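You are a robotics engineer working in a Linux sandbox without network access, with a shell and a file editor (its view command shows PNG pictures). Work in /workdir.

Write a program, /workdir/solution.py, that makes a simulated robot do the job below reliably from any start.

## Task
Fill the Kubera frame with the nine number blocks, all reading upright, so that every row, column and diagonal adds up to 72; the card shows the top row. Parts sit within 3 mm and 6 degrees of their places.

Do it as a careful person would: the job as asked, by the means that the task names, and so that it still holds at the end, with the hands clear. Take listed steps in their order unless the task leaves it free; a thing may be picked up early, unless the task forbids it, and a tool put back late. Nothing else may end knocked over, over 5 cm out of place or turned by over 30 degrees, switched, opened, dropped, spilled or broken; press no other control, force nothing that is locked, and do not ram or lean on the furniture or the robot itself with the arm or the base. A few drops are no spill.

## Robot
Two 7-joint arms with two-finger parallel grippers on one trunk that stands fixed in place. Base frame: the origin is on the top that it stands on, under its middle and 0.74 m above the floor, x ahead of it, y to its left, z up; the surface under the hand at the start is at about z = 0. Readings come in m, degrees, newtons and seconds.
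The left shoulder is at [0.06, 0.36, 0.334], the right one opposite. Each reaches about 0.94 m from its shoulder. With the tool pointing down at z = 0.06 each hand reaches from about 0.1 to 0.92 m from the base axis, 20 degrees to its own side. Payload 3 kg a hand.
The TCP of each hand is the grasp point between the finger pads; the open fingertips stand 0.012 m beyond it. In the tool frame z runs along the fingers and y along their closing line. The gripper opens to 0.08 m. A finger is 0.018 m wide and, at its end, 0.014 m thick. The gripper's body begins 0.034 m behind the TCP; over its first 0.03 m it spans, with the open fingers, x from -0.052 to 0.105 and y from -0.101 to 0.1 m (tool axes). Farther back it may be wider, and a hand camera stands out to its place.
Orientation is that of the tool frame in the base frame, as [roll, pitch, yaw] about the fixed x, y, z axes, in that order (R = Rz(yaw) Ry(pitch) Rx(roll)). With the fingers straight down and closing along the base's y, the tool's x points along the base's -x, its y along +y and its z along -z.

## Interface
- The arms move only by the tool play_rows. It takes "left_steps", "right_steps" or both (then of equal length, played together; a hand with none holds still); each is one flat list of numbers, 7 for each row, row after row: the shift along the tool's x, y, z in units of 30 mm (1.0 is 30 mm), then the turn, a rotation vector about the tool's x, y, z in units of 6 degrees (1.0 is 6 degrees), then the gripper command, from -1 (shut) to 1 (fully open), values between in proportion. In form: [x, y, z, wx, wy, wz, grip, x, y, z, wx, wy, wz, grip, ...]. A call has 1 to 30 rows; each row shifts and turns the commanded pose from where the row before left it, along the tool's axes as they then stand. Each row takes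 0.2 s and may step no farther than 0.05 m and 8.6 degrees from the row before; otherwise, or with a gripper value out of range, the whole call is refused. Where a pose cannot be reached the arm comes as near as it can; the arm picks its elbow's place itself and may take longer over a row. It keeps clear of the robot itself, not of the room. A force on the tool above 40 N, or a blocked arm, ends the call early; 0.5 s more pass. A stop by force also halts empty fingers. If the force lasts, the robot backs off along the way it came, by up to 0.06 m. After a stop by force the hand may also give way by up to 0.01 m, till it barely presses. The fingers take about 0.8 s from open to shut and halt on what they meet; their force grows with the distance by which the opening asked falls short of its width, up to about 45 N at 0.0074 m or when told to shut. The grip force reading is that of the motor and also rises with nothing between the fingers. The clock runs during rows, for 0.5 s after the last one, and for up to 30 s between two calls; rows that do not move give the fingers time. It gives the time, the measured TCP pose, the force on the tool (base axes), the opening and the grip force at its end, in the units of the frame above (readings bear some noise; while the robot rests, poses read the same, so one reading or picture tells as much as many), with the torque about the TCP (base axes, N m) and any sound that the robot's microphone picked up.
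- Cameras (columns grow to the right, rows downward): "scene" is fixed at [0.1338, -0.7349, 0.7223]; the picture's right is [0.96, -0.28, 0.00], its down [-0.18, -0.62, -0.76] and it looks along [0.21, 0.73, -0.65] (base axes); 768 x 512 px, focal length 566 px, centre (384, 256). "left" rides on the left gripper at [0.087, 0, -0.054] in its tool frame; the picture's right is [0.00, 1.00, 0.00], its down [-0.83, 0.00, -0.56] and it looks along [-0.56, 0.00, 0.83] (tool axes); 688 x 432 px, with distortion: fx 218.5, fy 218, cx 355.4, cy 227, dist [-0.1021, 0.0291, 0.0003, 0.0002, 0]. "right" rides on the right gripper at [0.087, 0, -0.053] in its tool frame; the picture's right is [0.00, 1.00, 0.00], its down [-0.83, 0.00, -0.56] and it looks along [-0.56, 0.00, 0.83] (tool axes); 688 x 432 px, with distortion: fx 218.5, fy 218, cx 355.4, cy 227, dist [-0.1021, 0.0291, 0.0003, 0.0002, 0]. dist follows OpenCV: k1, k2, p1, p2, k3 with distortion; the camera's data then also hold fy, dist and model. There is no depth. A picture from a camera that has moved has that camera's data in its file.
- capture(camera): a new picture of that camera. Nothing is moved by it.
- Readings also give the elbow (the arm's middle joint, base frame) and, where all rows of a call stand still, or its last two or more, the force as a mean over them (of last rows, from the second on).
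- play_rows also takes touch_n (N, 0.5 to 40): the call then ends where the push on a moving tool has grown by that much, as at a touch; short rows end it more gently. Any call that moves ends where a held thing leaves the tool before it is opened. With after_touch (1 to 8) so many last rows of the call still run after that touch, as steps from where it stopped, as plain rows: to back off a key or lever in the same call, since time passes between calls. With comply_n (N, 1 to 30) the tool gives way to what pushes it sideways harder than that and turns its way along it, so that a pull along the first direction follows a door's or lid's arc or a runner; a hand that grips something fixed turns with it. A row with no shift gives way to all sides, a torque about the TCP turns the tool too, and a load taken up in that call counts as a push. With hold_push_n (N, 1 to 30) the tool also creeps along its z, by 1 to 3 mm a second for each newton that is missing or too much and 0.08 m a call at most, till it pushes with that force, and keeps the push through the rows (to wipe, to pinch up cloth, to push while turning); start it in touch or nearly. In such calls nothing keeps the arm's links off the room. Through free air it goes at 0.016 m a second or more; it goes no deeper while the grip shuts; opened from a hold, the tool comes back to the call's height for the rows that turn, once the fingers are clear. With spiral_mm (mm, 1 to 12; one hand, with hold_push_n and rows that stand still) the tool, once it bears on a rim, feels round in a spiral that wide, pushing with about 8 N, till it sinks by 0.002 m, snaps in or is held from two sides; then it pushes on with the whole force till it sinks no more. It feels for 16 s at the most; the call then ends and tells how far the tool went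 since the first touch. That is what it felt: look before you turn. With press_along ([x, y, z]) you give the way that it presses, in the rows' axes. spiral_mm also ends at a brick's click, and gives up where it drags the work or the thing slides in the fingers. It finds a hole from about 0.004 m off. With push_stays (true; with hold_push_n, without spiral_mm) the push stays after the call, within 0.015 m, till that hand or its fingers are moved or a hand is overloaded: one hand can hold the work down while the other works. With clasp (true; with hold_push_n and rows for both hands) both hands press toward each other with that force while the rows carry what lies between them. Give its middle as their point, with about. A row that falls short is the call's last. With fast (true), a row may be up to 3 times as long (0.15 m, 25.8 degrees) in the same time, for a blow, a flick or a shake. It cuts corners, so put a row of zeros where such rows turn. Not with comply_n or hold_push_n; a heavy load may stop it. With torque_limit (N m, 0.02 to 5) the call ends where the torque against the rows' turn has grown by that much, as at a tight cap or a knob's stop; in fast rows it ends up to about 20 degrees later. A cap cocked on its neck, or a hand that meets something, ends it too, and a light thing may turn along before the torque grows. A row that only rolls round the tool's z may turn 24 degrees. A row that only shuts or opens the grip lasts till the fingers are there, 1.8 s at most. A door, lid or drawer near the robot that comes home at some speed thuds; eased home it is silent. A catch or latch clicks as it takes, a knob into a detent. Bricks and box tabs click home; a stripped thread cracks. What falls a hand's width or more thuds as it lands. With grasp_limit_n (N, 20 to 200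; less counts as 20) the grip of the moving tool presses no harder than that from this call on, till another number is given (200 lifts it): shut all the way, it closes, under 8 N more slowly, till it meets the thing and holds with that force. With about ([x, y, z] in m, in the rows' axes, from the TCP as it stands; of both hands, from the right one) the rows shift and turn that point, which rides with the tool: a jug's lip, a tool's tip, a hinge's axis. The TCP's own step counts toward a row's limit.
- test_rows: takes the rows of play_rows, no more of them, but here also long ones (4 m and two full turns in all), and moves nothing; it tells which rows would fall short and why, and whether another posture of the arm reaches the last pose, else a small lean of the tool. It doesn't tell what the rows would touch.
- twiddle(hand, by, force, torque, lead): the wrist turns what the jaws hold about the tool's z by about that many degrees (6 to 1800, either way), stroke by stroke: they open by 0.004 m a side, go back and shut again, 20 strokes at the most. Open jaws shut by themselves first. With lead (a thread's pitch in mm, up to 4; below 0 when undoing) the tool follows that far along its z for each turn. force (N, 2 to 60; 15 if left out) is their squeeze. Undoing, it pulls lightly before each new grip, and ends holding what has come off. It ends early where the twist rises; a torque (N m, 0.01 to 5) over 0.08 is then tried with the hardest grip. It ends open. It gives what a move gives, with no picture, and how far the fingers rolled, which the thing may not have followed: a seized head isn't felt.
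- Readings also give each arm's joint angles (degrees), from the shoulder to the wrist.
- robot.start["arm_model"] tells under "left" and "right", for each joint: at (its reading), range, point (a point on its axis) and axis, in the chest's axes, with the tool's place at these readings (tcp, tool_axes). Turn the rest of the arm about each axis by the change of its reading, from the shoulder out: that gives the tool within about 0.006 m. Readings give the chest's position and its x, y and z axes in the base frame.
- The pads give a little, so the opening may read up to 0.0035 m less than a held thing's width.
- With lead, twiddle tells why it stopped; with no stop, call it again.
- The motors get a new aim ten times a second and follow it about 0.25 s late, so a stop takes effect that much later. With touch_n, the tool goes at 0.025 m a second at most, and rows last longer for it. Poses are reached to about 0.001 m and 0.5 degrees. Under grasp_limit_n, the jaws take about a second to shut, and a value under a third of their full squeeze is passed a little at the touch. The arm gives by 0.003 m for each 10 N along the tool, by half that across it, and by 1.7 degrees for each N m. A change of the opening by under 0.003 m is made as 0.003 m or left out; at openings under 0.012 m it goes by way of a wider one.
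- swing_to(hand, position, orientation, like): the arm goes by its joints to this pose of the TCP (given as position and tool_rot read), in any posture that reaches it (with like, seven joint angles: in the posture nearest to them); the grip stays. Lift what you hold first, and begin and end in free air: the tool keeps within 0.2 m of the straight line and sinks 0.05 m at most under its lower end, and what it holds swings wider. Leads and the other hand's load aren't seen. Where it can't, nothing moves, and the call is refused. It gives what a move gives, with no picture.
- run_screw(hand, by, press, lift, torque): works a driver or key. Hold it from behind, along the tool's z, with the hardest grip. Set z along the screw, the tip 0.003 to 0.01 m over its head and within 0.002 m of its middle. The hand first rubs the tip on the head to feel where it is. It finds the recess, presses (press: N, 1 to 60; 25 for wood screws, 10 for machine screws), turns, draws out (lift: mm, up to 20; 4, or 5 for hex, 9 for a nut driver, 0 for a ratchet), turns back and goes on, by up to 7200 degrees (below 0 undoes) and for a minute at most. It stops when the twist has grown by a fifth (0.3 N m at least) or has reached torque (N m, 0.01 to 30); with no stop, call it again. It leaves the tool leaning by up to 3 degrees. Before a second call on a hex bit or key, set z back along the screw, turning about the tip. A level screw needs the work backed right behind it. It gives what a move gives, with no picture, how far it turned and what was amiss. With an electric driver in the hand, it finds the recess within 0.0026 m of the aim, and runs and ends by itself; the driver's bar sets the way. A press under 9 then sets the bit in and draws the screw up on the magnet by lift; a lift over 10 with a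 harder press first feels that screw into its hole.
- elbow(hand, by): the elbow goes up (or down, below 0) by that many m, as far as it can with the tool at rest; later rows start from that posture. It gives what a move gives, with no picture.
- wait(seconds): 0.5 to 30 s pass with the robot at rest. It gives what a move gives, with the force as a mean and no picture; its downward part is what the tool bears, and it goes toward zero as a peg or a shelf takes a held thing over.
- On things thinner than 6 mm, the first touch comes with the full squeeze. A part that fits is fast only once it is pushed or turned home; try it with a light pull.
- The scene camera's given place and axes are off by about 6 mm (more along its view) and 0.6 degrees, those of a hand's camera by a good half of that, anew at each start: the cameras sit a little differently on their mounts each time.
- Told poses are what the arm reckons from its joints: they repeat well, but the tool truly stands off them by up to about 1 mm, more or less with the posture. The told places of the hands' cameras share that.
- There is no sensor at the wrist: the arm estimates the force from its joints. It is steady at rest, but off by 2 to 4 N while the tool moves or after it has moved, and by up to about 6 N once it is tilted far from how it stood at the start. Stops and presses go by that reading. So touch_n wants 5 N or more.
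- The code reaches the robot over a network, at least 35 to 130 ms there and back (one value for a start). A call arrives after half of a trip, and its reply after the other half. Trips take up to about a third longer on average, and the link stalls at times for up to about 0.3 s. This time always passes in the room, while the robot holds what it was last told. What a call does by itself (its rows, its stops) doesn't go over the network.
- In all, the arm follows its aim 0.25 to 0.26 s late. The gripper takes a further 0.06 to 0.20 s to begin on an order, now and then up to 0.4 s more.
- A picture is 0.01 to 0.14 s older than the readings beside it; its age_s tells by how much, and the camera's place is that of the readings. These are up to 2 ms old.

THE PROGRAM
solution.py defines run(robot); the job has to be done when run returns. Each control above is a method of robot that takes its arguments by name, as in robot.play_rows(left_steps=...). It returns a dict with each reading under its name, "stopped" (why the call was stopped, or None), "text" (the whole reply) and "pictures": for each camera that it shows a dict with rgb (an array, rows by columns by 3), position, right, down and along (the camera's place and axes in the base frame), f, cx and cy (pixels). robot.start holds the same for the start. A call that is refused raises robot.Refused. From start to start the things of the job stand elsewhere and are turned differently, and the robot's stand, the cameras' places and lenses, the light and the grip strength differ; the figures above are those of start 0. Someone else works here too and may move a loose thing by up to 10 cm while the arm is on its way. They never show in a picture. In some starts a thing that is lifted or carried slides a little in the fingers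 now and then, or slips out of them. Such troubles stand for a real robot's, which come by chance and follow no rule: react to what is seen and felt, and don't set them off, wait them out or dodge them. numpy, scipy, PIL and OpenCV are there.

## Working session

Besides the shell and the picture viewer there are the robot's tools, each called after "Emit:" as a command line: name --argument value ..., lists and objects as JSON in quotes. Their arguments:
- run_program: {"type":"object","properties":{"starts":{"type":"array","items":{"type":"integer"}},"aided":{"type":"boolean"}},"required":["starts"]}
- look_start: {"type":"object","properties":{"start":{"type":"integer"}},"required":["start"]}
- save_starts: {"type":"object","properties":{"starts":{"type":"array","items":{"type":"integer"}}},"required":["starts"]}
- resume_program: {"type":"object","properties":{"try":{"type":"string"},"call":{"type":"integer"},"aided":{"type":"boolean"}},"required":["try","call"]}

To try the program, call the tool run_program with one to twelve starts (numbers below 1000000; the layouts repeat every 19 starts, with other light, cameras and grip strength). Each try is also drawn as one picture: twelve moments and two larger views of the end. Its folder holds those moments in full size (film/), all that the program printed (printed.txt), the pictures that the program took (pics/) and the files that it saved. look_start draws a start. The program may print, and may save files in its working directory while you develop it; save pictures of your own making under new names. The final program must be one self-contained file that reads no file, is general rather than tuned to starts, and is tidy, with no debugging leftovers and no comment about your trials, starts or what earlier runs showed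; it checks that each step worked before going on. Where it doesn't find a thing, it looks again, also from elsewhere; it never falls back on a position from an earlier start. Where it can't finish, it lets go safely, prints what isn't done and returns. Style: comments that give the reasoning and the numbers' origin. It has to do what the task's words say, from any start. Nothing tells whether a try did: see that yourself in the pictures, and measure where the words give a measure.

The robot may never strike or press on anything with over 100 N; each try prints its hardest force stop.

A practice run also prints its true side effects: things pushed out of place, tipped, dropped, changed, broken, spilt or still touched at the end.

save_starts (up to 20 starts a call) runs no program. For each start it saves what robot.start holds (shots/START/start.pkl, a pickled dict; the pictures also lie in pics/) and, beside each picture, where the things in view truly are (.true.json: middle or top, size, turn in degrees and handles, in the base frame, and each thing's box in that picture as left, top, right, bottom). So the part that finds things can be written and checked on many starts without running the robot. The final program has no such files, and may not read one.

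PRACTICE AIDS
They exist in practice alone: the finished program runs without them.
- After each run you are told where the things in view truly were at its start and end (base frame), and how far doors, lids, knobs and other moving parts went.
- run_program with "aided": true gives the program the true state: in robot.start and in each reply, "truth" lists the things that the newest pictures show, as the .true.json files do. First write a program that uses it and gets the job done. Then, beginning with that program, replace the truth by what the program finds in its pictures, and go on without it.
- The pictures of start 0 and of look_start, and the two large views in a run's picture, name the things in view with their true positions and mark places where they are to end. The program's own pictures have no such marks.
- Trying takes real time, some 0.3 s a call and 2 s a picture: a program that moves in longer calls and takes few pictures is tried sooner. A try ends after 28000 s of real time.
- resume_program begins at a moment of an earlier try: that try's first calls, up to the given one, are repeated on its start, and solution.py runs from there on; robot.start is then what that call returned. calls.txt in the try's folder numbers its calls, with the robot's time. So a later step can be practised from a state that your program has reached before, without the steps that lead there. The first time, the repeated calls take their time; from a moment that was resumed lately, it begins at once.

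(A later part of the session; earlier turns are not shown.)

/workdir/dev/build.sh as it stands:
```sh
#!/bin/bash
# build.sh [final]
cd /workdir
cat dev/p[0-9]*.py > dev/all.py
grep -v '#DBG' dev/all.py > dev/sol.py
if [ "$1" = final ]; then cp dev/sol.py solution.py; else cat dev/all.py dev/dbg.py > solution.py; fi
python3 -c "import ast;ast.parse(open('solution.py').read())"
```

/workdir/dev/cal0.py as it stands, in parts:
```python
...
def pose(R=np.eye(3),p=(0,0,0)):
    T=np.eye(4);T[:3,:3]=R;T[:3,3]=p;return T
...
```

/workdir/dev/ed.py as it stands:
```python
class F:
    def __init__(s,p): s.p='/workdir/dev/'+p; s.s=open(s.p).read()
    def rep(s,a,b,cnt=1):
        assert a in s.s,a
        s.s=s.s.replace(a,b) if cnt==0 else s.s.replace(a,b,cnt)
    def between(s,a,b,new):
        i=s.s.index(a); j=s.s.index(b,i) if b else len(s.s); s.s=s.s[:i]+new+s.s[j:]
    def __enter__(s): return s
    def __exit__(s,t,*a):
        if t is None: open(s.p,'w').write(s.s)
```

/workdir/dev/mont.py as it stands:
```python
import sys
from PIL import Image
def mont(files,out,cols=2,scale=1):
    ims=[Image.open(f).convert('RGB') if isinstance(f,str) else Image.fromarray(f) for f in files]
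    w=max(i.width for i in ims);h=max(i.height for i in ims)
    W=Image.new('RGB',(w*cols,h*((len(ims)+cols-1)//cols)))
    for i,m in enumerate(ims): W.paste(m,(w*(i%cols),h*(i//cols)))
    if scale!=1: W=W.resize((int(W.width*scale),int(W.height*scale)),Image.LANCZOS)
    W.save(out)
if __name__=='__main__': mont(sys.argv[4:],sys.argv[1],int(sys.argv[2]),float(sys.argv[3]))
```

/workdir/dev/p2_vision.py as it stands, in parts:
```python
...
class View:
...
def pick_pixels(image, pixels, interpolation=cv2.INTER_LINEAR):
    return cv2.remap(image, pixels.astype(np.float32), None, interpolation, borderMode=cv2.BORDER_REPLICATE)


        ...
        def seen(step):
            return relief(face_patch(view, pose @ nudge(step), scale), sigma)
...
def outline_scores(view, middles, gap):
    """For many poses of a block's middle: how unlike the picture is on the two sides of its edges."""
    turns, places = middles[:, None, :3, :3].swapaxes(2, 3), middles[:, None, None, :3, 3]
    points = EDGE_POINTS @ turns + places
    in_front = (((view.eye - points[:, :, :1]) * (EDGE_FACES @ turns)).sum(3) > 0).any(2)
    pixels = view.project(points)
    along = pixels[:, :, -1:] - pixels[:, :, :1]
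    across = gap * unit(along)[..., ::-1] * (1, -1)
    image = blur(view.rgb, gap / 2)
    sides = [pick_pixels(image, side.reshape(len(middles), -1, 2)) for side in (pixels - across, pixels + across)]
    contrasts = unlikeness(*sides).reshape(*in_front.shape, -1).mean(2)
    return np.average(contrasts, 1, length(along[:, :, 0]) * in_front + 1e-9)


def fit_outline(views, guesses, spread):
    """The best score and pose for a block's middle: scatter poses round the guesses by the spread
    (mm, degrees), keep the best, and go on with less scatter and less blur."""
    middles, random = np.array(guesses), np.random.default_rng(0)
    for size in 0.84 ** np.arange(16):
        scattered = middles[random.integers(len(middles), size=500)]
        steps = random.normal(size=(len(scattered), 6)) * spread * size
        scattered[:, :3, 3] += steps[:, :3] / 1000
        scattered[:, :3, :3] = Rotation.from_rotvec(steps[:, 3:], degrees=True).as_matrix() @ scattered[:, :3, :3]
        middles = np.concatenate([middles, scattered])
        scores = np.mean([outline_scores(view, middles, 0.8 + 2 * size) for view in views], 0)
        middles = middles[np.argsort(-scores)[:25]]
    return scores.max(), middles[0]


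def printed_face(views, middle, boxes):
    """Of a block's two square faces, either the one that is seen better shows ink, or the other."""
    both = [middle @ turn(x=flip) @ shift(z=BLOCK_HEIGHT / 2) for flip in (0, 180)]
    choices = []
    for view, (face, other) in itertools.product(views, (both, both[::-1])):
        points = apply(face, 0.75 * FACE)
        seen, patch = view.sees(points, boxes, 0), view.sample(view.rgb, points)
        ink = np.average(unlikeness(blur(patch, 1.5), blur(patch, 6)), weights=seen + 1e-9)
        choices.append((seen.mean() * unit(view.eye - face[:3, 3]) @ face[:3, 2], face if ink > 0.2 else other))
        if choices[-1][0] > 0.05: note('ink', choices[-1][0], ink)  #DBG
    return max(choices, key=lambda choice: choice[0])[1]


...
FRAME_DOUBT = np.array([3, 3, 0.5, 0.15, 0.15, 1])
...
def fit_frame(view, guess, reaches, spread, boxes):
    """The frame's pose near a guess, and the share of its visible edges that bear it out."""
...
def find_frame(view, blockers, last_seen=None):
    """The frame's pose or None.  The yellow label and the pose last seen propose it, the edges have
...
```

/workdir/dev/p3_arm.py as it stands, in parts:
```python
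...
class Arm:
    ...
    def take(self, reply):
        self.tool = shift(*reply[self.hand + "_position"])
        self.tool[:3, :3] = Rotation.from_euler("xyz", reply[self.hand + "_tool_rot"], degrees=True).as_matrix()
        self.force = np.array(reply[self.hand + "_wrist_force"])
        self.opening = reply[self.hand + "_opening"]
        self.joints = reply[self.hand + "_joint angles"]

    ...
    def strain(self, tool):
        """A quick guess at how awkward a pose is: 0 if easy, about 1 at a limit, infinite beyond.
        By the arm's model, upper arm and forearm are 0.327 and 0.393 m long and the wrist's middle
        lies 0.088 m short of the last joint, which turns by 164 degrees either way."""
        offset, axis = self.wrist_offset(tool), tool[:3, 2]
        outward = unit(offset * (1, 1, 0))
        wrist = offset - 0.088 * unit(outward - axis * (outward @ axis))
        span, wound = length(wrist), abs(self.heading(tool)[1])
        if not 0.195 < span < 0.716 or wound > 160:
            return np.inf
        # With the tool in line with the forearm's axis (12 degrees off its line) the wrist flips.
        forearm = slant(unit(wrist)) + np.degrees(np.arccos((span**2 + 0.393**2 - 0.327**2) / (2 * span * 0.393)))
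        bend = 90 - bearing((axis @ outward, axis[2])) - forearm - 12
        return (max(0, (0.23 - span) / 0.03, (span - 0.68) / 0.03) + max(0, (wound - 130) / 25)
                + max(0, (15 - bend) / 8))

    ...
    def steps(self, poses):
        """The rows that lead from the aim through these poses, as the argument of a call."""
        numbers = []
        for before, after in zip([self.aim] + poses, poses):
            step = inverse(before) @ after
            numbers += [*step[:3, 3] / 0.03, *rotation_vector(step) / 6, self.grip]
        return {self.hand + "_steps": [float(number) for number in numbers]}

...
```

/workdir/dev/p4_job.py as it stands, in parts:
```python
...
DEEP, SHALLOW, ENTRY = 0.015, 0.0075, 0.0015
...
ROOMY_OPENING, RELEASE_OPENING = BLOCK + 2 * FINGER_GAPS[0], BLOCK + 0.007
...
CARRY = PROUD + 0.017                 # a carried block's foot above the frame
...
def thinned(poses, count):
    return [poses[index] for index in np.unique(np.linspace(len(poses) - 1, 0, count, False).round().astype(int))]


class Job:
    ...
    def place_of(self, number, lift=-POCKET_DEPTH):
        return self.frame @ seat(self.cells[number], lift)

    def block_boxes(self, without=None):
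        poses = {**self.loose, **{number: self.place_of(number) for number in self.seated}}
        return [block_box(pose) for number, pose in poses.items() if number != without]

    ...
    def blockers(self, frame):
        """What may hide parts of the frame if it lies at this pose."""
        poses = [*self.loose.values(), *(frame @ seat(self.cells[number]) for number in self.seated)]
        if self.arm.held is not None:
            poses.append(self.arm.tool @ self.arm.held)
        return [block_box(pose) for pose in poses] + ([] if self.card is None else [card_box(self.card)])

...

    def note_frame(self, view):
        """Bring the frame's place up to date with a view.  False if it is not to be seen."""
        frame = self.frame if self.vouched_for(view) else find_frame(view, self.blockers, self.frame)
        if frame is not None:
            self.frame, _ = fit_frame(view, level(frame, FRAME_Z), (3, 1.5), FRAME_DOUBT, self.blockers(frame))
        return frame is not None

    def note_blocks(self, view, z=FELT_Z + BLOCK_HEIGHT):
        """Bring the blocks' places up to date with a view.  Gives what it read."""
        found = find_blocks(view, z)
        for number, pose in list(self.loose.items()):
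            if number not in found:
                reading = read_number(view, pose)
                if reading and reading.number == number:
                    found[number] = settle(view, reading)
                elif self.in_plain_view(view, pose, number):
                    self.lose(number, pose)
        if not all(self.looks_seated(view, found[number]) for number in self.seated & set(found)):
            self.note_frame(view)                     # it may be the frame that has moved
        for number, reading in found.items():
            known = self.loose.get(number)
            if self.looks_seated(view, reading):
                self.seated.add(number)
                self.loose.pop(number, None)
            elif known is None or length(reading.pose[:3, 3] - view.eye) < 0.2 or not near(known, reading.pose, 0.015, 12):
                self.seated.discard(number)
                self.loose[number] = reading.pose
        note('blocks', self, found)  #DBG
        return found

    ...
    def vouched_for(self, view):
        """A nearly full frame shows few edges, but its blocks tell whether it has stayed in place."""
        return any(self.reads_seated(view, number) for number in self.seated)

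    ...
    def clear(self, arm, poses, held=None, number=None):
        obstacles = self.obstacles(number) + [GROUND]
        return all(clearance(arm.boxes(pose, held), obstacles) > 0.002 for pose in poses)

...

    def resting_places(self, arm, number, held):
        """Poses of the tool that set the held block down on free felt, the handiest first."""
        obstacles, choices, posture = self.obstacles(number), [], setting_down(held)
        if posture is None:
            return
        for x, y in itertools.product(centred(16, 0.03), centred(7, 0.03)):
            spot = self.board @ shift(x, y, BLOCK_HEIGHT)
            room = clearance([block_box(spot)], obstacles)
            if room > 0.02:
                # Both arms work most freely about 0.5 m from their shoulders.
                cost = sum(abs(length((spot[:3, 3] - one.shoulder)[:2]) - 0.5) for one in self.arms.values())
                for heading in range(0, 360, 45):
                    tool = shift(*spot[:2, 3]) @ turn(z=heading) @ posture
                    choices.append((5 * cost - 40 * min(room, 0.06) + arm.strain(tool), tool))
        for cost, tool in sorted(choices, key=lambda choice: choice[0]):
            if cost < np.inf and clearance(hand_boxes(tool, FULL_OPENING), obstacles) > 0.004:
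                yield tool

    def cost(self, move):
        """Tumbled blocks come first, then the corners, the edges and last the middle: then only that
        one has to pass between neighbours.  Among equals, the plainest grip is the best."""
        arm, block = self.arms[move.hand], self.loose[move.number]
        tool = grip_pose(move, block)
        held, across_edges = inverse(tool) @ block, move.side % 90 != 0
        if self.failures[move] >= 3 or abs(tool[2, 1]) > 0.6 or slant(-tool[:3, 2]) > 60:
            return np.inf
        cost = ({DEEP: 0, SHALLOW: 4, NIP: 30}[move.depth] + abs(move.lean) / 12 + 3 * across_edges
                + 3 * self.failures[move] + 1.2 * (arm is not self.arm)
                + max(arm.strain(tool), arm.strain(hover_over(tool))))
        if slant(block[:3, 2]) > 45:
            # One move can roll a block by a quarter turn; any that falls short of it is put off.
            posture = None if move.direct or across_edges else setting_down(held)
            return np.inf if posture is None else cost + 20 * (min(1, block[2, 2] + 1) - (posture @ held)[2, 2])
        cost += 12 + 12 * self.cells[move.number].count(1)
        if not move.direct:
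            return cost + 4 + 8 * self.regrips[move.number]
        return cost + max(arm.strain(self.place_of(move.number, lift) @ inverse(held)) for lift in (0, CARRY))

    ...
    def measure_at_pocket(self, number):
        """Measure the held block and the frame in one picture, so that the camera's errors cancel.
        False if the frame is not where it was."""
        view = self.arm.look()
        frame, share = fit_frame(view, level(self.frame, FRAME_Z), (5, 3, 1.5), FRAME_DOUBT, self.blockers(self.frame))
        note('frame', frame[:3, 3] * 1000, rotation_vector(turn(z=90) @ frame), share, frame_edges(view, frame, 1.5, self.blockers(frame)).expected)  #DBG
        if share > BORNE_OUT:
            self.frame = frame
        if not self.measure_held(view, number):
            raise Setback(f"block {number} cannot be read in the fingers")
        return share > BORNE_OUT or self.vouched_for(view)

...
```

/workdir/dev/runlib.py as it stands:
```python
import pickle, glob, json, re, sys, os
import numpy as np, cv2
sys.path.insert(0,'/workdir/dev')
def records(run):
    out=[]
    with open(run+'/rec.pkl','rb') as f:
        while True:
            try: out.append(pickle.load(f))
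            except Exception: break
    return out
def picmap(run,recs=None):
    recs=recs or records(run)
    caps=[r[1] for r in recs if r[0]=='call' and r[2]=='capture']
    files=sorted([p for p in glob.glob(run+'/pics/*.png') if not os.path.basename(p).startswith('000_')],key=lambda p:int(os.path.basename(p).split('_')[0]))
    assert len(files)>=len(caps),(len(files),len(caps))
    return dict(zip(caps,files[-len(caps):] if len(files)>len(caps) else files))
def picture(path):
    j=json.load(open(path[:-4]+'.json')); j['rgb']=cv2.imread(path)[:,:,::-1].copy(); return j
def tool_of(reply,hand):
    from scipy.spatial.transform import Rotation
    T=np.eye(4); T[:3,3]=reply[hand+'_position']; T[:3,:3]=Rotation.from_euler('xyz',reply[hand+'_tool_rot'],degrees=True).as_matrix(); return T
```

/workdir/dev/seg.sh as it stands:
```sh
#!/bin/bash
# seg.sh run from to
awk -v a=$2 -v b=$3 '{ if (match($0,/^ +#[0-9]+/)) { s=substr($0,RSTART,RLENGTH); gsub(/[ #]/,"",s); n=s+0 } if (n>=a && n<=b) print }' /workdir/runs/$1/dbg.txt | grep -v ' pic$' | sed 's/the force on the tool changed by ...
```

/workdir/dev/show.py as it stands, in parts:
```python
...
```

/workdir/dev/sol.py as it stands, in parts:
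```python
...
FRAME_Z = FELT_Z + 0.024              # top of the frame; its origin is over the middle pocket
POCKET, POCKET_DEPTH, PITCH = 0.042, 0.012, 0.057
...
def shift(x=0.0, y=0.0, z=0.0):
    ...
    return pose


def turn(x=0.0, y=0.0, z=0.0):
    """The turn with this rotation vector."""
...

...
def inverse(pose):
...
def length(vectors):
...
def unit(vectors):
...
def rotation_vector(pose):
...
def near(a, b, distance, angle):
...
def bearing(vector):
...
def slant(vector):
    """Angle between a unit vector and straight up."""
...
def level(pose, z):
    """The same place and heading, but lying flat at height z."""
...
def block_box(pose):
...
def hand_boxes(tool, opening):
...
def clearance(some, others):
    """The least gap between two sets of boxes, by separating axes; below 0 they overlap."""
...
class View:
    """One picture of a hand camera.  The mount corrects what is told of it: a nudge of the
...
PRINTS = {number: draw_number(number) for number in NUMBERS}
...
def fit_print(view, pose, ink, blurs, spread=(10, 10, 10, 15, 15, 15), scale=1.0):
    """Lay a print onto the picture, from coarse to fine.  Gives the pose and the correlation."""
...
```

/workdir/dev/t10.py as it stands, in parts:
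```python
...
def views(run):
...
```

```bash
cd /workdir/dev; cat > /tmp/e.py <<'EOF'
from ed import F
with F('p2_vision.py') as f:
    f.rep("""    sides = [pick_pixels(image, side.reshape(len(middles), -1, 2)) for side in (pixels - across, pixels + across)]
""","""    sides = [pick_pixels(image, (pixels + step).reshape(len(middles), -1, 2)) for step in (-across, across)]
""")
    f.rep("""        scattered[:, :3, 3] += steps[:, :3] / 1000
        scattered[:, :3, :3] = Rotation.from_rotvec(steps[:, 3:], degrees=True).as_matrix() @ scattered[:, :3, :3]
""","""        turns = Rotation.from_rotvec(steps[:, 3:], degrees=True).as_matrix()
        scattered[:, :3, 3] += steps[:, :3] / 1000
        scattered[:, :3, :3] = turns @ scattered[:, :3, :3]
""")
    f.rep("""        choices.append((seen.mean() * unit(view.eye - face[:3, 3]) @ face[:3, 2], face if ink > 0.2 else other))
""","""        quality = seen.mean() * unit(view.eye - face[:3, 3]) @ face[:3, 2]
        choices.append((quality, face if ink > 0.2 else other))      # print gives about 0.5, paint 0.05
""")
with F('p3_arm.py') as f:
    f.rep("""        self.tool = shift(*reply[self.hand + "_position"])
        self.tool[:3, :3] = Rotation.from_euler("xyz", reply[self.hand + "_tool_rot"], degrees=True).as_matrix()
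        self.force = np.array(reply[self.hand + "_wrist_force"])
""","""        rotation = Rotation.from_euler("xyz", reply[self.hand + "_tool_rot"], degrees=True)
        self.tool = shift(*reply[self.hand + "_position"]) @ turn(*rotation.as_rotvec(degrees=True))
        self.force = np.array(reply[self.hand + "_wrist_force"])  #DBG
""")
    f.rep("""        forearm = slant(unit(wrist)) + np.degrees(np.arccos((span**2 + 0.393**2 - 0.327**2) / (2 * span * 0.393)))
        bend = 90 - bearing((axis @ outward, axis[2])) - forearm - 12
""","""        at_wrist = np.degrees(np.arccos((span**2 + 0.393**2 - 0.327**2) / (2 * span * 0.393)))
        bend = 90 - bearing((axis @ outward, axis[2])) - slant(unit(wrist)) - at_wrist - 12
""")
with F('p4_job.py') as f:
    f.rep("""    return [poses[index] for index in np.unique(np.linspace(len(poses) - 1, 0, count, False).round().astype(int))]
""","""    \"\"\"At most count of the poses, evenly spread, the last one among them.\"\"\"
    indices = np.linspace(len(poses) - 1, 0, count, endpoint=False).round().astype(int)
    return [poses[index] for index in np.unique(indices)]
""")
    f.between("    def note_frame(self, view):","    def note_blocks(",'''    def refine_frame(self, view, guess, reaches):
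        return fit_frame(view, level(guess, FRAME_Z), reaches, FRAME_DOUBT, self.blockers(guess))

    def note_frame(self, view):
        """Bring the frame's place up to date with a view.  False if it is not to be seen."""
        frame = self.frame if self.vouched_for(view) else find_frame(view, self.blockers, self.frame)
        if frame is not None:
            self.frame, _ = self.refine_frame(view, frame, (3, 1.5))
        return frame is not None

''')
    f.rep("fit_frame(view, level(self.frame, FRAME_Z), (5, 3, 1.5), FRAME_DOUBT, self.blockers(self.frame))","self.refine_frame(view, self.frame, (5, 3, 1.5))")
    f.rep("""            known = self.loose.get(number)
            if self.looks_seated""","""            # A reading from afar is rough, and replaces an earlier one only if the block has moved.
            known, from_afar = self.loose.get(number), length(reading.pose[:3, 3] - view.eye) > 0.2
            if self.looks_seated""")
    f.rep("elif known is None or length(reading.pose[:3, 3] - view.eye) < 0.2 or not near(known, reading.pose, 0.015, 12):",
          "elif known is None or not (from_afar and near(known, reading.pose, 0.015, 12)):")
    f.between("        obstacles = self.obstacles(number)\n        if clearance([block_box(self.place_of","    def resting_places(",'''        shaft = [block_box(self.place_of(number, lift)) for lift in (0, CARRY)]
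        if clearance(shaft, self.block_boxes(number)) <= 0.002:      # another block lies across the pocket
            return None
        obstacles = self.obstacles(number)
        for lift in np.linspace(-POCKET_DEPTH, -ENTRY, 22):
            tool = self.place_of(number, lift) @ inverse(held)
            if clearance(hand_boxes(tool, RELEASE_OPENING), obstacles) > 0.0006:
                return lift
        return None

''')
    f.rep("""            return np.inf if posture is None else cost + 20 * (min(1, block[2, 2] + 1) - (posture @ held)[2, 2])
""","""            if posture is None:
                return np.inf
            return cost + 20 * (min(1, block[2, 2] + 1) - (posture @ held)[2, 2])
""")
EOF
PYTHONPATH=. python3 /tmp/e.py; bash build.sh; awk 'length>110{print FILENAME":"FNR": "$0}' p[0-9]*.py | grep -v '#DBG'; python3 unused.py
```

```text
undefined set()
```

Emit:
run_program --starts '[5001,5002,5003,5004,5005,5006,5007,5008,5009,5010]'

```text
start 5001: the program ran to its end; ended at 551 s after 347 calls; force stops 0; side effects: none; picture: runs/020_start5001/film.png
truly, at the start (base frame, m): kubera frame middle [0.368, -0.073, 0.021], turned -90.0 degrees; red number block middle [0.321, -0.296, 0.024], turned -51.0 degrees; white number block middle [0.21, -0.144, 0.024], turned 105.0 degrees; green number block middle [0.434, -0.256, 0.024], turned -170.0 degrees; blue number block middle [0.383, 0.162, 0.024], turned 149.0 degrees; yellow number block middle [0.222, -0.256, 0.024], turned -98.0 degrees; purple number block middle [0.338, 0.077, 0.024], turned -170.0 degrees; orange number block middle [0.351, -0.213, 0.024], turned 140.0 degrees; black number block middle [0.223, 0.093, 0.024], turned -142.0 degrees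; pink number block middle [0.405, 0.08, 0.024], turned 137.0 degrees; number square card middle [0.6, -0.035, 0.133], turned -88.0 degrees; grey felt board middle [0.336, -0.068, 0.005], turned -90.0 degrees
truly, at the end (base frame, m): kubera frame middle [0.368, -0.073, 0.021], turned -90.0 degrees; red number block middle [0.413, -0.016, 0.036], turned -90.0 degrees; white number block middle [0.414, -0.073, 0.036], turned -90.0 degrees; green number block middle [0.413, -0.131, 0.036], turned -90.0 degrees; blue number block middle [0.356, -0.017, 0.036], turned -90.0 degrees; yellow number block middle [0.357, -0.073, 0.036], turned -90.0 degrees; purple number block middle [0.357, -0.13, 0.036], turned -90.0 degrees; orange number block middle [0.299, -0.017, 0.036], turned -89.0 degrees; black number block middle [0.299, -0.074, 0.036], turned -90.0 degrees; pink number block middle [0.299, -0.131, 0.036], turned -90.0 degrees
Setback: block 25 is not where it was.
Setback: block 23 is not seated.
Setback: the block left the fingers.
Setback: the block left the fingers.
Setback: the block left the fingers.
The square is complete.

start 5002: the program ran to its end; ended at 479 s after 314 calls; force stops 0; side effects: none; picture: runs/020_start5002/film.png
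truly, at the start (base frame, m): kubera frame middle [0.335, 0.015, 0.021], turned -90.0 degrees; red number block middle [0.342, -0.149, 0.024], turned 64.0 degrees; white number block middle [0.274, -0.143, 0.024], turned -19.0 degrees; green number block middle [0.427, -0.135, 0.024], turned 91.0 degrees; blue number block middle [0.455, 0.224, 0.024], turned -167.0 degrees; yellow number block middle [0.367, -0.27, 0.02], turned -176.0 degrees; purple number block middle [0.365, 0.233, 0.024], turned -21.0 degrees; orange number block middle [0.454, -0.203, 0.024], turned -158.0 degrees; black number block middle [0.274, 0.274, 0.024], turned -52.0 degrees; pink number block middle [0.328, 0.144, 0.024], turned -78.0 degrees; number square card middle [0.593, 0.098, 0.133], turned -90.0 degrees; grey felt board middle [0.335, 0.015, 0.005], turned -90.0 degrees
truly, at the end (base frame, m): kubera frame middle [0.335, 0.015, 0.021], turned -90.0 degrees; red number block middle [0.38, 0.072, 0.036], turned -90.0 degrees; white number block middle [0.38, 0.015, 0.036], turned -90.0 degrees; green number block middle [0.38, -0.042, 0.036], turned -90.0 degrees; blue number block middle [0.323, 0.072, 0.036], turned -90.0 degrees; yellow number block middle [0.323, 0.015, 0.036], turned -90.0 degrees; purple number block middle [0.323, -0.043, 0.036], turned -90.0 degrees; orange number block middle [0.266, 0.072, 0.036], turned -89.0 degrees; black number block middle [0.266, 0.015, 0.036], turned -90.0 degrees; pink number block middle [0.266, -0.043, 0.036], turned -90.0 degrees
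Setback: block 25 cannot be read in the fingers.
The square is complete.

start 5003: the program ran to its end; ended at 617 s after 352 calls; force stops 0; side effects: none; picture: runs/020_start5003/film.png
truly, at the start (base frame, m): kubera frame middle [0.335, -0.135, 0.021], turned -90.0 degrees; red number block middle [0.335, -0.357, 0.024], turned -6.0 degrees; white number block middle [0.191, 0.014, 0.021], turned -10.0 degrees; green number block middle [0.458, -0.307, 0.024], turned 118.0 degrees; blue number block middle [0.448, 0.076, 0.024], turned 134.0 degrees; yellow number block middle [0.196, -0.271, 0.022], turned -95.0 degrees; purple number block middle [0.354, 0.009, 0.024], turned 66.0 degrees; orange number block middle [0.351, -0.273, 0.024], turned 165.0 degrees; black number block middle [0.308, 0.104, 0.024], turned -4.0 degrees; pink number block middle [0.419, 0.01, 0.024], turned -102.0 degrees; number square card middle [0.602, -0.123, 0.133], turned -90.0 degrees
truly, at the end (base frame, m): kubera frame middle [0.335, -0.135, 0.021], turned -90.0 degrees; red number block middle [0.38, -0.078, 0.036], turned -90.0 degrees; white number block middle [0.379, -0.136, 0.036], turned -90.0 degrees; green number block middle [0.38, -0.192, 0.036], turned -90.0 degrees; blue number block middle [0.323, -0.078, 0.036], turned -90.0 degrees; yellow number block middle [0.323, -0.135, 0.036], turned -90.0 degrees; purple number block middle [0.322, -0.192, 0.036], turned -90.0 degrees; orange number block middle [0.265, -0.078, 0.036], turned -90.0 degrees; black number block middle [0.265, -0.135, 0.036], turned -90.0 degrees; pink number block middle [0.266, -0.192, 0.036], turned -90.0 degrees
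The square is complete.

start 5004: the program ran to its end; ended at 505 s after 323 calls; force stops 0; side effects: none; picture: runs/020_start5004/film.png
truly, at the start (base frame, m): kubera frame middle [0.285, -0.085, 0.021], turned -90.0 degrees; red number block middle [0.285, -0.307, 0.024], turned -6.0 degrees; white number block middle [0.203, 0.104, 0.024], turned 176.0 degrees; green number block middle [0.401, -0.26, 0.024], turned -32.0 degrees; blue number block middle [0.367, 0.137, 0.024], turned 82.0 degrees; yellow number block middle [0.402, -0.366, 0.021], turned 166.0 degrees; purple number block middle [0.266, 0.081, 0.024], turned 65.0 degrees; orange number block middle [0.31, -0.24, 0.024], turned -35.0 degrees; black number block middle [0.298, 0.181, 0.024], turned 42.0 degrees; pink number block middle [0.369, 0.06, 0.024], turned -102.0 degrees; number square card middle [0.56, -0.064, 0.133], turned -92.0 degrees; grey felt board middle [0.285, -0.085, 0.005], turned -90.0 degrees
truly, at the end (base frame, m): kubera frame middle [0.285, -0.085, 0.021], turned -90.0 degrees; red number block middle [0.33, -0.028, 0.036], turned -90.0 degrees; white number block middle [0.33, -0.085, 0.036], turned -90.0 degrees; green number block middle [0.33, -0.142, 0.036], turned -90.0 degrees; blue number block middle [0.273, -0.028, 0.036], turned -90.0 degrees; yellow number block middle [0.273, -0.085, 0.036], turned -90.0 degrees; purple number block middle [0.273, -0.142, 0.036], turned -90.0 degrees; orange number block middle [0.216, -0.029, 0.036], turned -90.0 degrees; black number block middle [0.216, -0.085, 0.036], turned -90.0 degrees; pink number block middle [0.216, -0.142, 0.036], turned -90.0 degrees
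Setback: block 23 is not where it was.
Setback: the block left the fingers.
Setback: the block left the fingers.
The square is complete.

start 5005: the program ran to its end; ended at 484 s after 327 calls; force stops 0; side effects: none; picture: runs/020_start5005/film.png
truly, at the start (base frame, m): kubera frame middle [0.287, -0.078, 0.021], turned -91.0 degrees; red number block middle [0.374, -0.307, 0.024], turned 7.0 degrees; white number block middle [0.152, 0.114, 0.022], turned 169.0 degrees; green number block middle [0.365, -0.225, 0.024], turned 172.0 degrees; blue number block middle [0.401, 0.143, 0.024], turned 164.0 degrees; yellow number block middle [0.25, -0.307, 0.024], turned -75.0 degrees; purple number block middle [0.336, 0.118, 0.024], turned -89.0 degrees; orange number block middle [0.279, -0.223, 0.024], turned -81.0 degrees; black number block middle [0.14, 0.047, 0.02], turned -171.0 degrees; pink number block middle [0.375, 0.049, 0.024], turned -104.0 degrees; number square card middle [0.554, 0.011, 0.133], turned -90.0 degrees; grey felt board middle [0.287, -0.078, 0.005], turned -91.0 degrees
truly, at the end (base frame, m): kubera frame middle [0.287, -0.078, 0.021], turned -91.0 degrees; red number block middle [0.333, -0.022, 0.036], turned -91.0 degrees; white number block middle [0.332, -0.079, 0.036], turned -92.0 degrees; green number block middle [0.33, -0.136, 0.036], turned -91.0 degrees; blue number block middle [0.276, -0.021, 0.036], turned -91.0 degrees; yellow number block middle [0.275, -0.077, 0.036], turned -91.0 degrees; purple number block middle [0.273, -0.135, 0.036], turned -91.0 degrees; orange number block middle [0.219, -0.019, 0.036], turned -91.0 degrees; black number block middle [0.218,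 -0.076, 0.036], turned -91.0 degrees; pink number block middle [0.216, -0.133, 0.036], turned -91.0 degrees
The square is complete.

start 5006: the program ran to its end; ended at 687 s after 381 calls; force stops 0; side effects: none; picture: runs/020_start5006/film.png
truly, at the start (base frame, m): kubera frame middle [0.328, -0.123, 0.021], turned -90.0 degrees; red number block middle [0.328, -0.345, 0.024], turned -6.0 degrees; white number block middle [0.436, 0.157, 0.022], turned 10.0 degrees; green number block middle [0.434, -0.298, 0.024], turned 58.0 degrees; blue number block middle [0.391, 0.081, 0.024], turned 170.0 degrees; yellow number block middle [0.191, -0.281, 0.023], turned 48.0 degrees; purple number block middle [0.33, 0.022, 0.024], turned -170.0 degrees; orange number block middle [0.344, -0.27, 0.024], turned 127.0 degrees; black number block middle [0.245, 0.059, 0.024], turned -98.0 degrees; pink number block middle [0.424, 0.011, 0.024], turned 77.0 degrees; number square card middle [0.593, -0.131, 0.133], turned -89.0 degrees; grey felt board middle [0.328, -0.123, 0.005], turned -90.0 degrees
truly, at the end (base frame, m): kubera frame middle [0.328, -0.123, 0.021], turned -90.0 degrees; red number block middle [0.373, -0.066, 0.036], turned -90.0 degrees; white number block middle [0.373, -0.123, 0.036], turned -90.0 degrees; green number block middle [0.374, -0.18, 0.036], turned -90.0 degrees; blue number block middle [0.316, -0.066, 0.036], turned -91.0 degrees; yellow number block middle [0.317, -0.123, 0.036], turned -90.0 degrees; purple number block middle [0.316, -0.18, 0.036], turned -90.0 degrees; orange number block middle [0.26, -0.066, 0.036], turned -90.0 degrees; black number block middle [0.26, -0.123, 0.036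], turned -90.0 degrees; pink number block middle [0.26, -0.18, 0.036], turned -90.0 degrees
The square is complete.

start 5007: the program ran to its end; ended at 471 s after 313 calls; force stops 0; side effects: none; picture: runs/020_start5007/film.png
truly, at the start (base frame, m): kubera frame middle [0.335, -0.085, 0.021], turned -90.0 degrees; red number block middle [0.321, -0.25, 0.024], turned -162.0 degrees; white number block middle [0.188, 0.099, 0.02], turned -166.0 degrees; green number block middle [0.458, -0.231, 0.024], turned -102.0 degrees; blue number block middle [0.385, 0.143, 0.024], turned -70.0 degrees; yellow number block middle [0.286, -0.376, 0.02], turned 42.0 degrees; purple number block middle [0.337, 0.06, 0.024], turned -170.0 degrees; orange number block middle [0.439, -0.315, 0.024], turned 15.0 degrees; black number block middle [0.264, 0.183, 0.024], turned -84.0 degrees; pink number block middle [0.419, 0.06, 0.024], turned -102.0 degrees; number square card middle [0.612, -0.038, 0.133], turned -89.0 degrees; grey felt board middle [0.335, -0.085, 0.005], turned -90.0 degrees
truly, at the end (base frame, m): kubera frame middle [0.335, -0.085, 0.021], turned -90.0 degrees; red number block middle [0.38, -0.028, 0.036], turned -90.0 degrees; white number block middle [0.38, -0.085, 0.036], turned -90.0 degrees; green number block middle [0.38, -0.142, 0.036], turned -90.0 degrees; blue number block middle [0.323, -0.028, 0.036], turned -90.0 degrees; yellow number block middle [0.323, -0.085, 0.036], turned -90.0 degrees; purple number block middle [0.323, -0.142, 0.036], turned -90.0 degrees; orange number block middle [0.266, -0.028, 0.036], turned -89.0 degrees; black number block middle [0.266, -0.085, 0.036], turned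 -90.0 degrees; pink number block middle [0.266, -0.142, 0.036], turned -90.0 degrees
Setback: the block left the fingers.
The square is complete.

start 5008: the program ran to its end; ended at 411 s after 270 calls; force stops 0; side effects: none; picture: runs/020_start5008/film.png
truly, at the start (base frame, m): kubera frame middle [0.328, -0.088, 0.021], turned -88.0 degrees; red number block middle [0.369, -0.312, 0.024], turned -15.0 degrees; white number block middle [0.2, 0.103, 0.024], turned 73.0 degrees; green number block middle [0.361, -0.227, 0.024], turned 28.0 degrees; blue number block middle [0.383, 0.127, 0.024], turned -32.0 degrees; yellow number block middle [0.228, -0.379, 0.02], turned 173.0 degrees; purple number block middle [0.33, 0.041, 0.024], turned 180.0 degrees; orange number block middle [0.43, -0.305, 0.024], turned 102.0 degrees; black number block middle [0.295, 0.103, 0.024], turned 63.0 degrees; pink number block middle [0.408, 0.059, 0.024], turned -100.0 degrees; number square card middle [0.595, -0.089, 0.133], turned -87.0 degrees; grey felt board middle [0.328, -0.088, 0.005], turned -88.0 degrees
truly, at the end (base frame, m): kubera frame middle [0.328, -0.088, 0.021], turned -88.0 degrees; red number block middle [0.372, -0.03, 0.036], turned -88.0 degrees; white number block middle [0.373, -0.088, 0.036], turned -88.0 degrees; green number block middle [0.374, -0.144, 0.036], turned -88.0 degrees; blue number block middle [0.315, -0.032, 0.036], turned -88.0 degrees; yellow number block middle [0.317, -0.089, 0.036], turned -88.0 degrees; purple number block middle [0.318, -0.145, 0.036], turned -88.0 degrees; orange number block middle [0.258, -0.034, 0.036], turned -88.0 degrees; black number block middle [0.259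, -0.091, 0.036], turned -88.0 degrees; pink number block middle [0.261, -0.147, 0.036], turned -88.0 degrees
The square is complete.

start 5009: the program ran to its end; ended at 435 s after 282 calls; force stops 0; side effects: none; picture: runs/020_start5009/film.png
truly, at the start (base frame, m): kubera frame middle [0.27, -0.107, 0.021], turned -90.0 degrees; red number block middle [0.388, -0.315, 0.024], turned -55.0 degrees; white number block middle [0.164, 0.118, 0.024], turned -72.0 degrees; green number block middle [0.369, -0.244, 0.024], turned 174.0 degrees; blue number block middle [0.364, 0.123, 0.024], turned 83.0 degrees; yellow number block middle [0.185, -0.285, 0.024], turned 69.0 degrees; purple number block middle [0.265, 0.058, 0.024], turned 149.0 degrees; orange number block middle [0.272, -0.297, 0.024], turned 96.0 degrees; black number block middle [0.422, 0.214, 0.015], turned 132.0 degrees; pink number block middle [0.351, 0.059, 0.024], turned 92.0 degrees; number square card middle [0.543, -0.164, 0.133], turned -92.0 degrees; grey felt board middle [0.285, -0.1, 0.005], turned -89.0 degrees
truly, at the end (base frame, m): kubera frame middle [0.27, -0.107, 0.021], turned -90.0 degrees; red number block middle [0.315, -0.05, 0.036], turned -90.0 degrees; white number block middle [0.315, -0.107, 0.036], turned -90.0 degrees; green number block middle [0.315, -0.164, 0.036], turned -90.0 degrees; blue number block middle [0.258, -0.05, 0.036], turned -90.0 degrees; yellow number block middle [0.258, -0.107, 0.036], turned -90.0 degrees; purple number block middle [0.258, -0.164, 0.036], turned -90.0 degrees; orange number block middle [0.201, -0.05, 0.036], turned -90.0 degrees; black number block middle [0.201, -0.107, 0.036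], turned -90.0 degrees; pink number block middle [0.201, -0.164, 0.036], turned -90.0 degrees
The square is complete.

start 5010: the program ran to its end; ended at 479 s after 314 calls; force stops 0; side effects: none; picture: runs/020_start5010/film.png
truly, at the start (base frame, m): kubera frame middle [0.335, -0.185, 0.021], turned -90.0 degrees; red number block middle [0.363, -0.411, 0.024], turned -54.0 degrees; white number block middle [0.269, -0.002, 0.024], turned 178.0 degrees; green number block middle [0.417, -0.33, 0.024], turned 173.0 degrees; blue number block middle [0.439, 0.027, 0.024], turned -68.0 degrees; yellow number block middle [0.188, -0.398, 0.02], turned 168.0 degrees; purple number block middle [0.337, -0.008, 0.024], turned 96.0 degrees; orange number block middle [0.456, -0.411, 0.024], turned -8.0 degrees; black number block middle [0.198, 0.072, 0.022], turned -138.0 degrees; pink number block middle [0.419, -0.04, 0.024], turned -102.0 degrees; number square card middle [0.611, -0.132, 0.133], turned -89.0 degrees; grey felt board middle [0.335, -0.185, 0.005], turned -90.0 degrees
truly, at the end (base frame, m): kubera frame middle [0.335, -0.185, 0.021], turned -90.0 degrees; red number block middle [0.38, -0.128, 0.036], turned -90.0 degrees; white number block middle [0.38, -0.184, 0.036], turned -90.0 degrees; green number block middle [0.38, -0.242, 0.036], turned -90.0 degrees; blue number block middle [0.323, -0.128, 0.036], turned -90.0 degrees; yellow number block middle [0.323, -0.185, 0.036], turned -90.0 degrees; purple number block middle [0.323, -0.242, 0.036], turned -90.0 degrees; orange number block middle [0.266, -0.128, 0.036], turned -90.0 degrees; black number block middle [0.266, -0.185, 0.036],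 turned -89.0 degrees; pink number block middle [0.266, -0.242, 0.036], turned -90.0 degrees
The square is complete.
```

```bash
cd /workdir/dev; python3 rep.py 020
```

```text
020_start5001  None 25l [#30 block 25 is not where it was] 23l. [#55 block 23 is not seated] 27l. 21l. 25ls. 20l [#136 the block left the fingers]? 20lL46(relay270) 20lL-28(relay90) 26l. 22l [#230 the block left the fingers] 20lL15 [#244 the block left the fingers] 20l. 28r. 24ls. => The square is complete.
020_start5002  None 25l [#37 block 25 cannot be read in the fingers] 27l. 25l. 23l. 21lL15x. 20l. 28r. 26r. 22rs. 24l(relay90) 24ls. => The square is complete.
020_start5003  None 23l. 21l. 27l. 25l. 26l. 28lL15. 20lL30. 22lL30x. 24lL-15(relay270) 24ls. => The square is complete.
020_start5004  None 27l. 23l [#65 block 23 is not where it was] 23l. 21l. 25lL30. 22l. 26lL15. 20r [#208 the block left the fingers] 28r. 20rL15. 24r(relay270) 24rs [#288 the block left the fingers] 24rL15s. => The square is complete.
020_start5005  None 25l. 27l. 23l. 21lL15. 26l. 22l(relay180) 22l. 20rs. 28rL-15(relay0) 28r.?? 24lsx. => The square is complete.
020_start5006  None 23l. 25l. 27l. 21lL15s. 26l. 22l. 28lL15. 20l(relay270) 20ls. 24lL-15(relay135) 24lsx. => The square is complete.
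020_start5007  None 25l [#41 the block left the fingers] 27l. 21l. 23l. 25lL15. 26l. 22l. 28lL15x. 20r. 24l(relay90) 24ls. => The square is complete.
020_start5008  None 25l. 23l. 27l. 21l. 26l. 22l. 20r. 28r. 24rL30s. => The square is complete.
020_start5009  None 23l. 21l. 27lL15x. 25ls. 22l. 26l. 20r. 28rL15. 24rL46(relay0) 24rs. => The square is complete.
020_start5010  None 25l. 21lL15. 27rL15. 23rL15. 22r. 20rL15. 26l. 28rL15.?? 24rL52(relay180) 24rs. => The square is complete.
```

```bash
cd /workdir/dev; bash seg.sh 020_start5001 44 60; echo; bash seg.sh 020_start5002 28 40; python3 show.py 020_start5001:55 020_start5002:33 020_start5002:37 020_start5001:340
```

```text
#44  l t 67.700 [0.2994, -0.0167, 0.0668] 0.040 [-0.6, 0.2, 1.3] [32, 17, 22, 147, -22, 18, -16]
frame [356.91 -73.25 32.81] [0.17 -0.04 0.23] 0.955 258
held 23 1 [0.22 0.27 -1.43] change [-0.00 -0.00 0.00] [-0.00 -0.09 -0.05]
#46  l t 69.200 [0.2994, -0.0164, 0.0624] 0.040 [-1.5, -0.4, 0.9] [32, 18, 21, 146, -23, 17, -15]
lineup [-0.29 0.12] [0.10 -0.01 -0.10]
#47  l t 72.600 [0.2996, -0.017, 0.0501] 0.040 [0.4, -0.5, 1.6] [34, 20, 19, 146, -25, 16, -13]
entry -0.012 -11.071 [0.40 -0.50 1.60]
held 23 1 [0.24 0.26 -1.43] change [0.02 -0.01 -0.01] [0.02 -0.03 0.11]
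#49  l t 74.200 [0.2996, -0.017, 0.0501] 0.048 [0.4, -0.4, 1.5] [34, 20, 19, 146, -25, 16, -13]
#50  l t 75.400 [0.2991, -0.0161, 0.0819] 0.048 [1.8, -0.2, -1.5] [30, 15, 25, 147, -19, 20, -18]
#51  l t 76.600 [0.2992, -0.0162, 0.0819] 0.000 [1.8, -0.3, -1.5] [30, 15, 25, 147, -19, 20, -18]
#52  l t 78.300 [0.2999, -0.0167, 0.0648] 0.000 [-0.3, 0.9, -0.5] [32, 18, 22, 146, -22, 18, -16]
#53  l t 80.300 [0.3, -0.0165, 0.0642] 0.000 [-0.3, 0.7, 0.1] [32, 18, 22, 146, -23, 17, -15]
#53 NOTE stopped in row 7 (left hand): TOUCH
press 1.601 [-0.30 0.70 0.10]
#54  l t 81.500 [0.2995, -0.0171, 0.1076] 0.000 [1.1, -0.8, -0.6] [27, 10, 29, 148, -13, 23, -23]
#55  l t 82.700 [0.2994, -0.0171, 0.1073] 0.058 [1.1, -0.6, -0.5] [27, 10, 29, 148, -13, 23, -22]
SETBACK block 23 is not seated
#56  l t 83.600 [0.2994, -0.0171, 0.1073] 0.066 [1.0, -0.8, -0.6] [27, 10, 29, 148, -13, 23, -22]
#57  l t 84.400 [0.2994, -0.0168, 0.1174] 0.066 [0.7, -1.3, 0.2] [26, 8, 30, 148, -10, 24, -24]
#58  l t 85.400 [0.2994, -0.0168, 0.1174] 0.080 [0.7, -1.3, 0.2] [26, 8, 30, 148, -10, 24, -24]
#60  l t 86.800 [0.3004, -0.0675, 0.1939] 0.080 [0.8, -0.7, 0.2] [35, 16, 31, 120, -18, 71, -14]

#28  l t 45.000 [0.4266, -0.1353, 0.0904] 0.080 [1.8, 1.5, -0.1] [38, 33, 16, 112, -15, 37, 64]
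#29  l t 46.200 [0.4264, -0.1353, 0.0906] 0.058 [1.8, 1.2, -0.5] [38, 33, 16, 112, -15, 37, 64]
blocks 23:0.86,(454,-204,24) 24:0.88,(367,-271,20),T19 25:0.98,(427,-135,24) 27:0.99,(341,-149,24) missing []
#31  l t 49.300 [0.4264, -0.1353, 0.0906] 0.058 [1.7, 1.3, -0.4] [38, 33, 16, 112, -15, 37, 64]
#32  l t 52.500 [0.4265, -0.1355, 0.0356] 0.058 [1.8, -0.3, 1.2] [40, 40, 14, 110, -17, 32, 65]
#33  l t 53.600 [0.4265, -0.1354, 0.0354] 0.041 [1.8, -0.2, 1.1] [40, 40, 14, 110, -17, 32, 65]
held 25 1 [0.06 0.03 -3.63] change [0.06 0.03 -0.63] [-0.03 -0.18 -0.25]
#35  l t 55.100 [0.4259, -0.1352, 0.0941] 0.041 [1.8, -0.5, -1.2] [38, 32, 16, 112, -14, 37, 63]
#36  l t 60.700 [0.3799, -0.0415, 0.0944] 0.041 [1.5, 0.2, -0.4] [-4, 32, 52, 132, -45, 36, -98]
frame [322.68 14.49 33.29] [0.04 0.17 -0.03] 0.784 235
SETBACK block 25 cannot be read in the fingers
#38  l t 62.200 [0.3798, -0.0415, 0.1241] 0.041 [1.5, 1.1, -0.2] [-8, 28, 57, 133, -40, 38, -101]
#40  l t 64.300 [0.2442, -0.2132, 0.0949] 0.041 [-0.7, -0.1, -2.5] [31, 39, 42, 114, -38, 42, -39]
```

View /tmp/m.png

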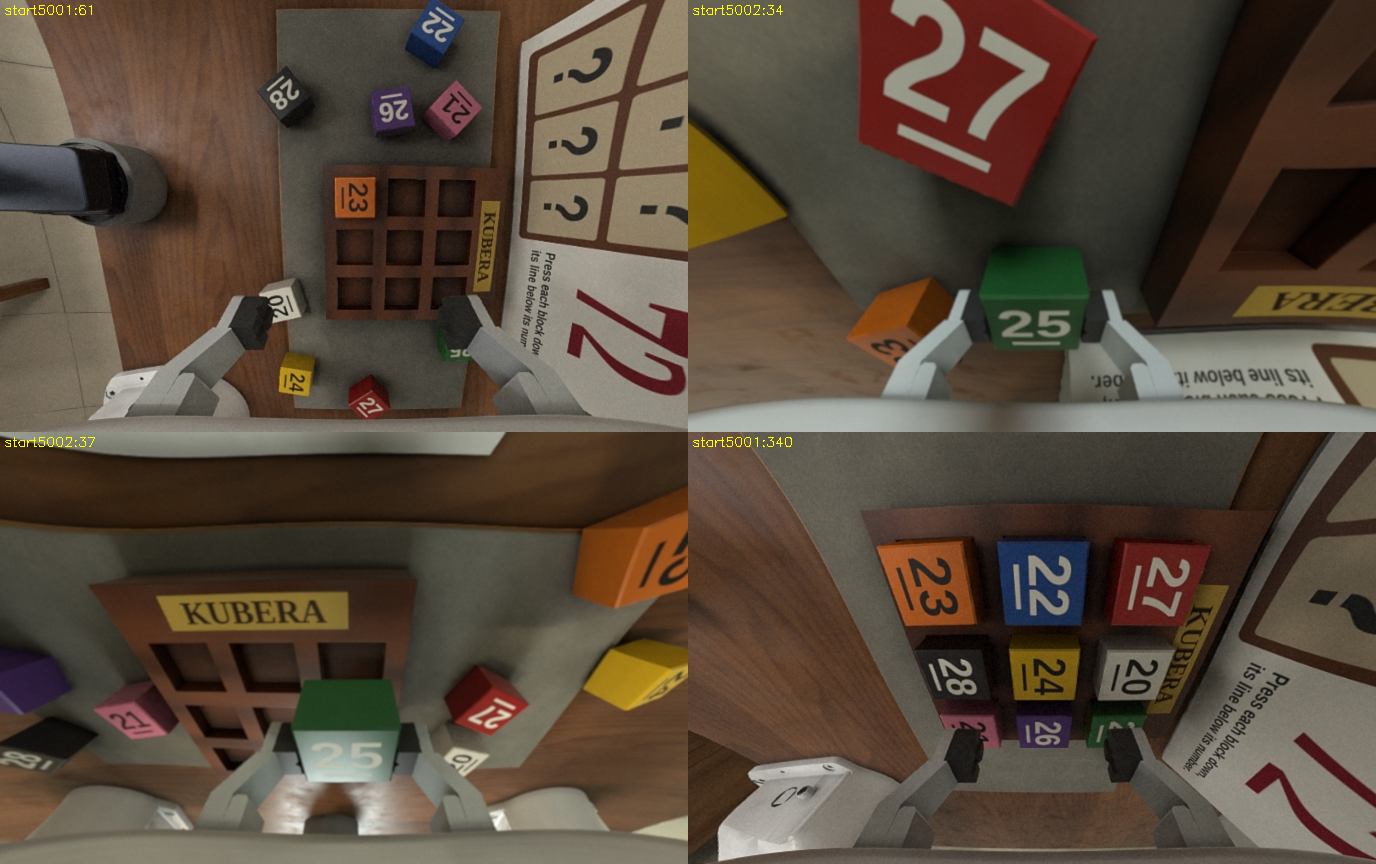

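View /workdir/runs/020_start5001/film.png

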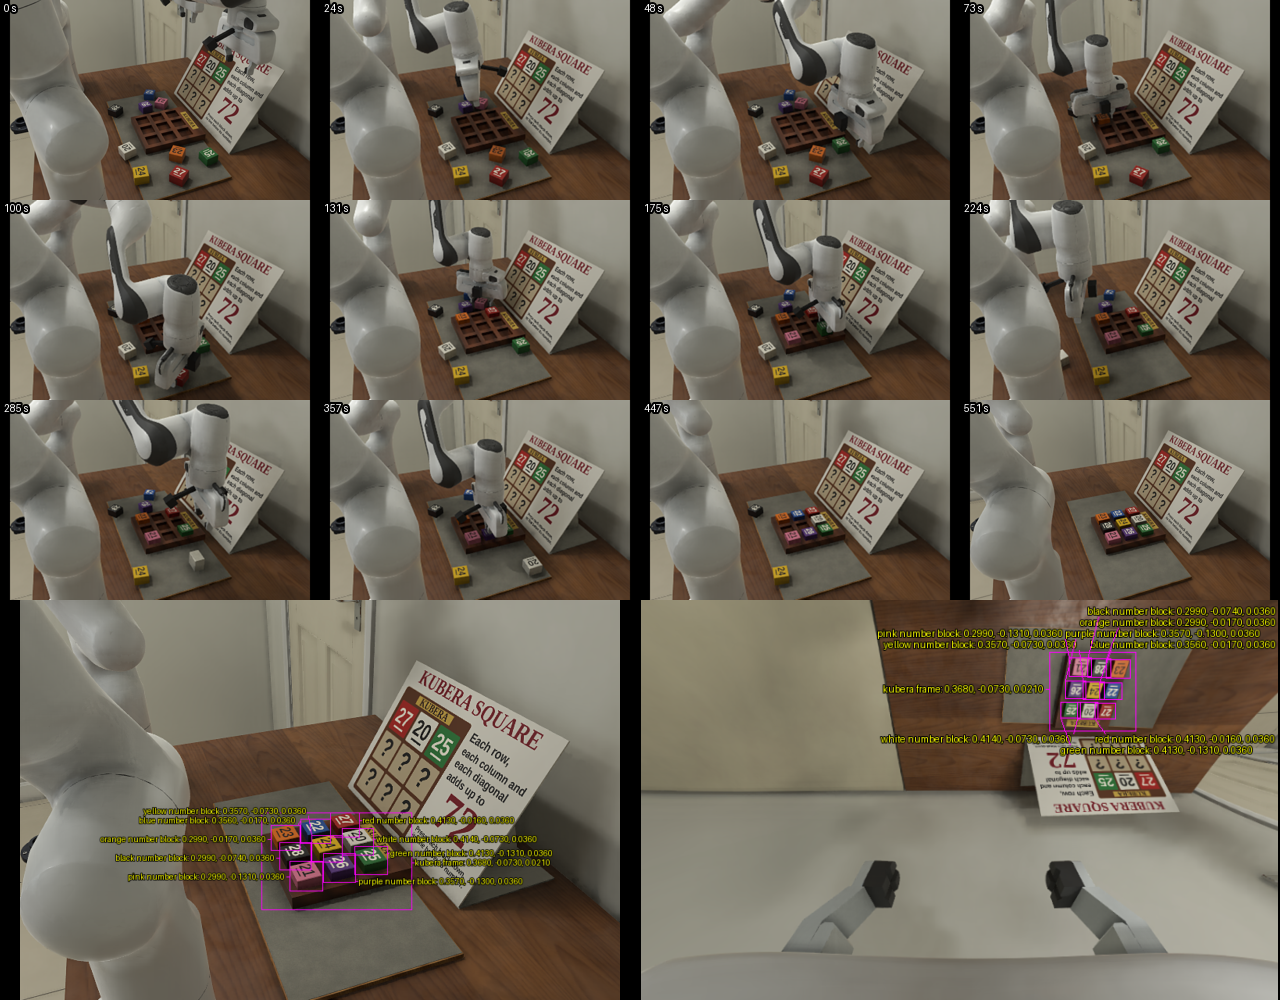

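```bash
cd /workdir/dev; grep -h '^  press' ../runs/0{14,15,16,20}*/dbg.txt | awk '{print $2}' | sort -n | awk '{a[NR]=$1} END{print NR, a[1],a[int(NR*.05)],a[int(NR/2)],a[int(NR*.95)],a[NR-2],a[NR-1],a[NR]}'
cat > t12.py <<'EOF'
from t10 import *
for run,call in (('020_start5002',37),('016_start226',395)):
    run='/workdir/runs/'+run
    h=[r for r in records(run) if r[0]=='held' and r[1]<call][-1]
    n,a,_=[v for v in views(run) if v[0]==call][0]
    v=S.View(picture(a[0]),*a[1:],h[3]); held,number=h[6],h[4]
    base=v.light
    for name,img in (('mean',base),('min',((v.rgb/255)**2.2).min(2))):
        v.light=img
        pose,score=S.fit_print(v,v.tool@held,S.PRINTS[number],(2,1,0.6)); E=S.inverse(v.tool@held)@pose
        print(run[-9:],name,round(score,2),(E[:3,3]*1e3).round(2),S.rotation_vector(E).round(2))
EOF
python3 t12.py
```

```text
294 -1.209 -0.676 -0.012 0.620 1.016 1.117 1.601
start5002 mean 0.71 [ 0.22 -0.66 -0.73] [ 1.48 -1.92  1.55]
start5002 min 0.74 [ 0.18 -0.11 -0.44] [ 1.66 -1.88  1.18]
_start226 mean 0.67 [ 0.23 -0.92 -0.78] [ 1.3  -1.76  1.71]
_start226 min 0.76 [ 0.1  -0.59 -0.52] [ 0.97 -1.02  0.63]
```

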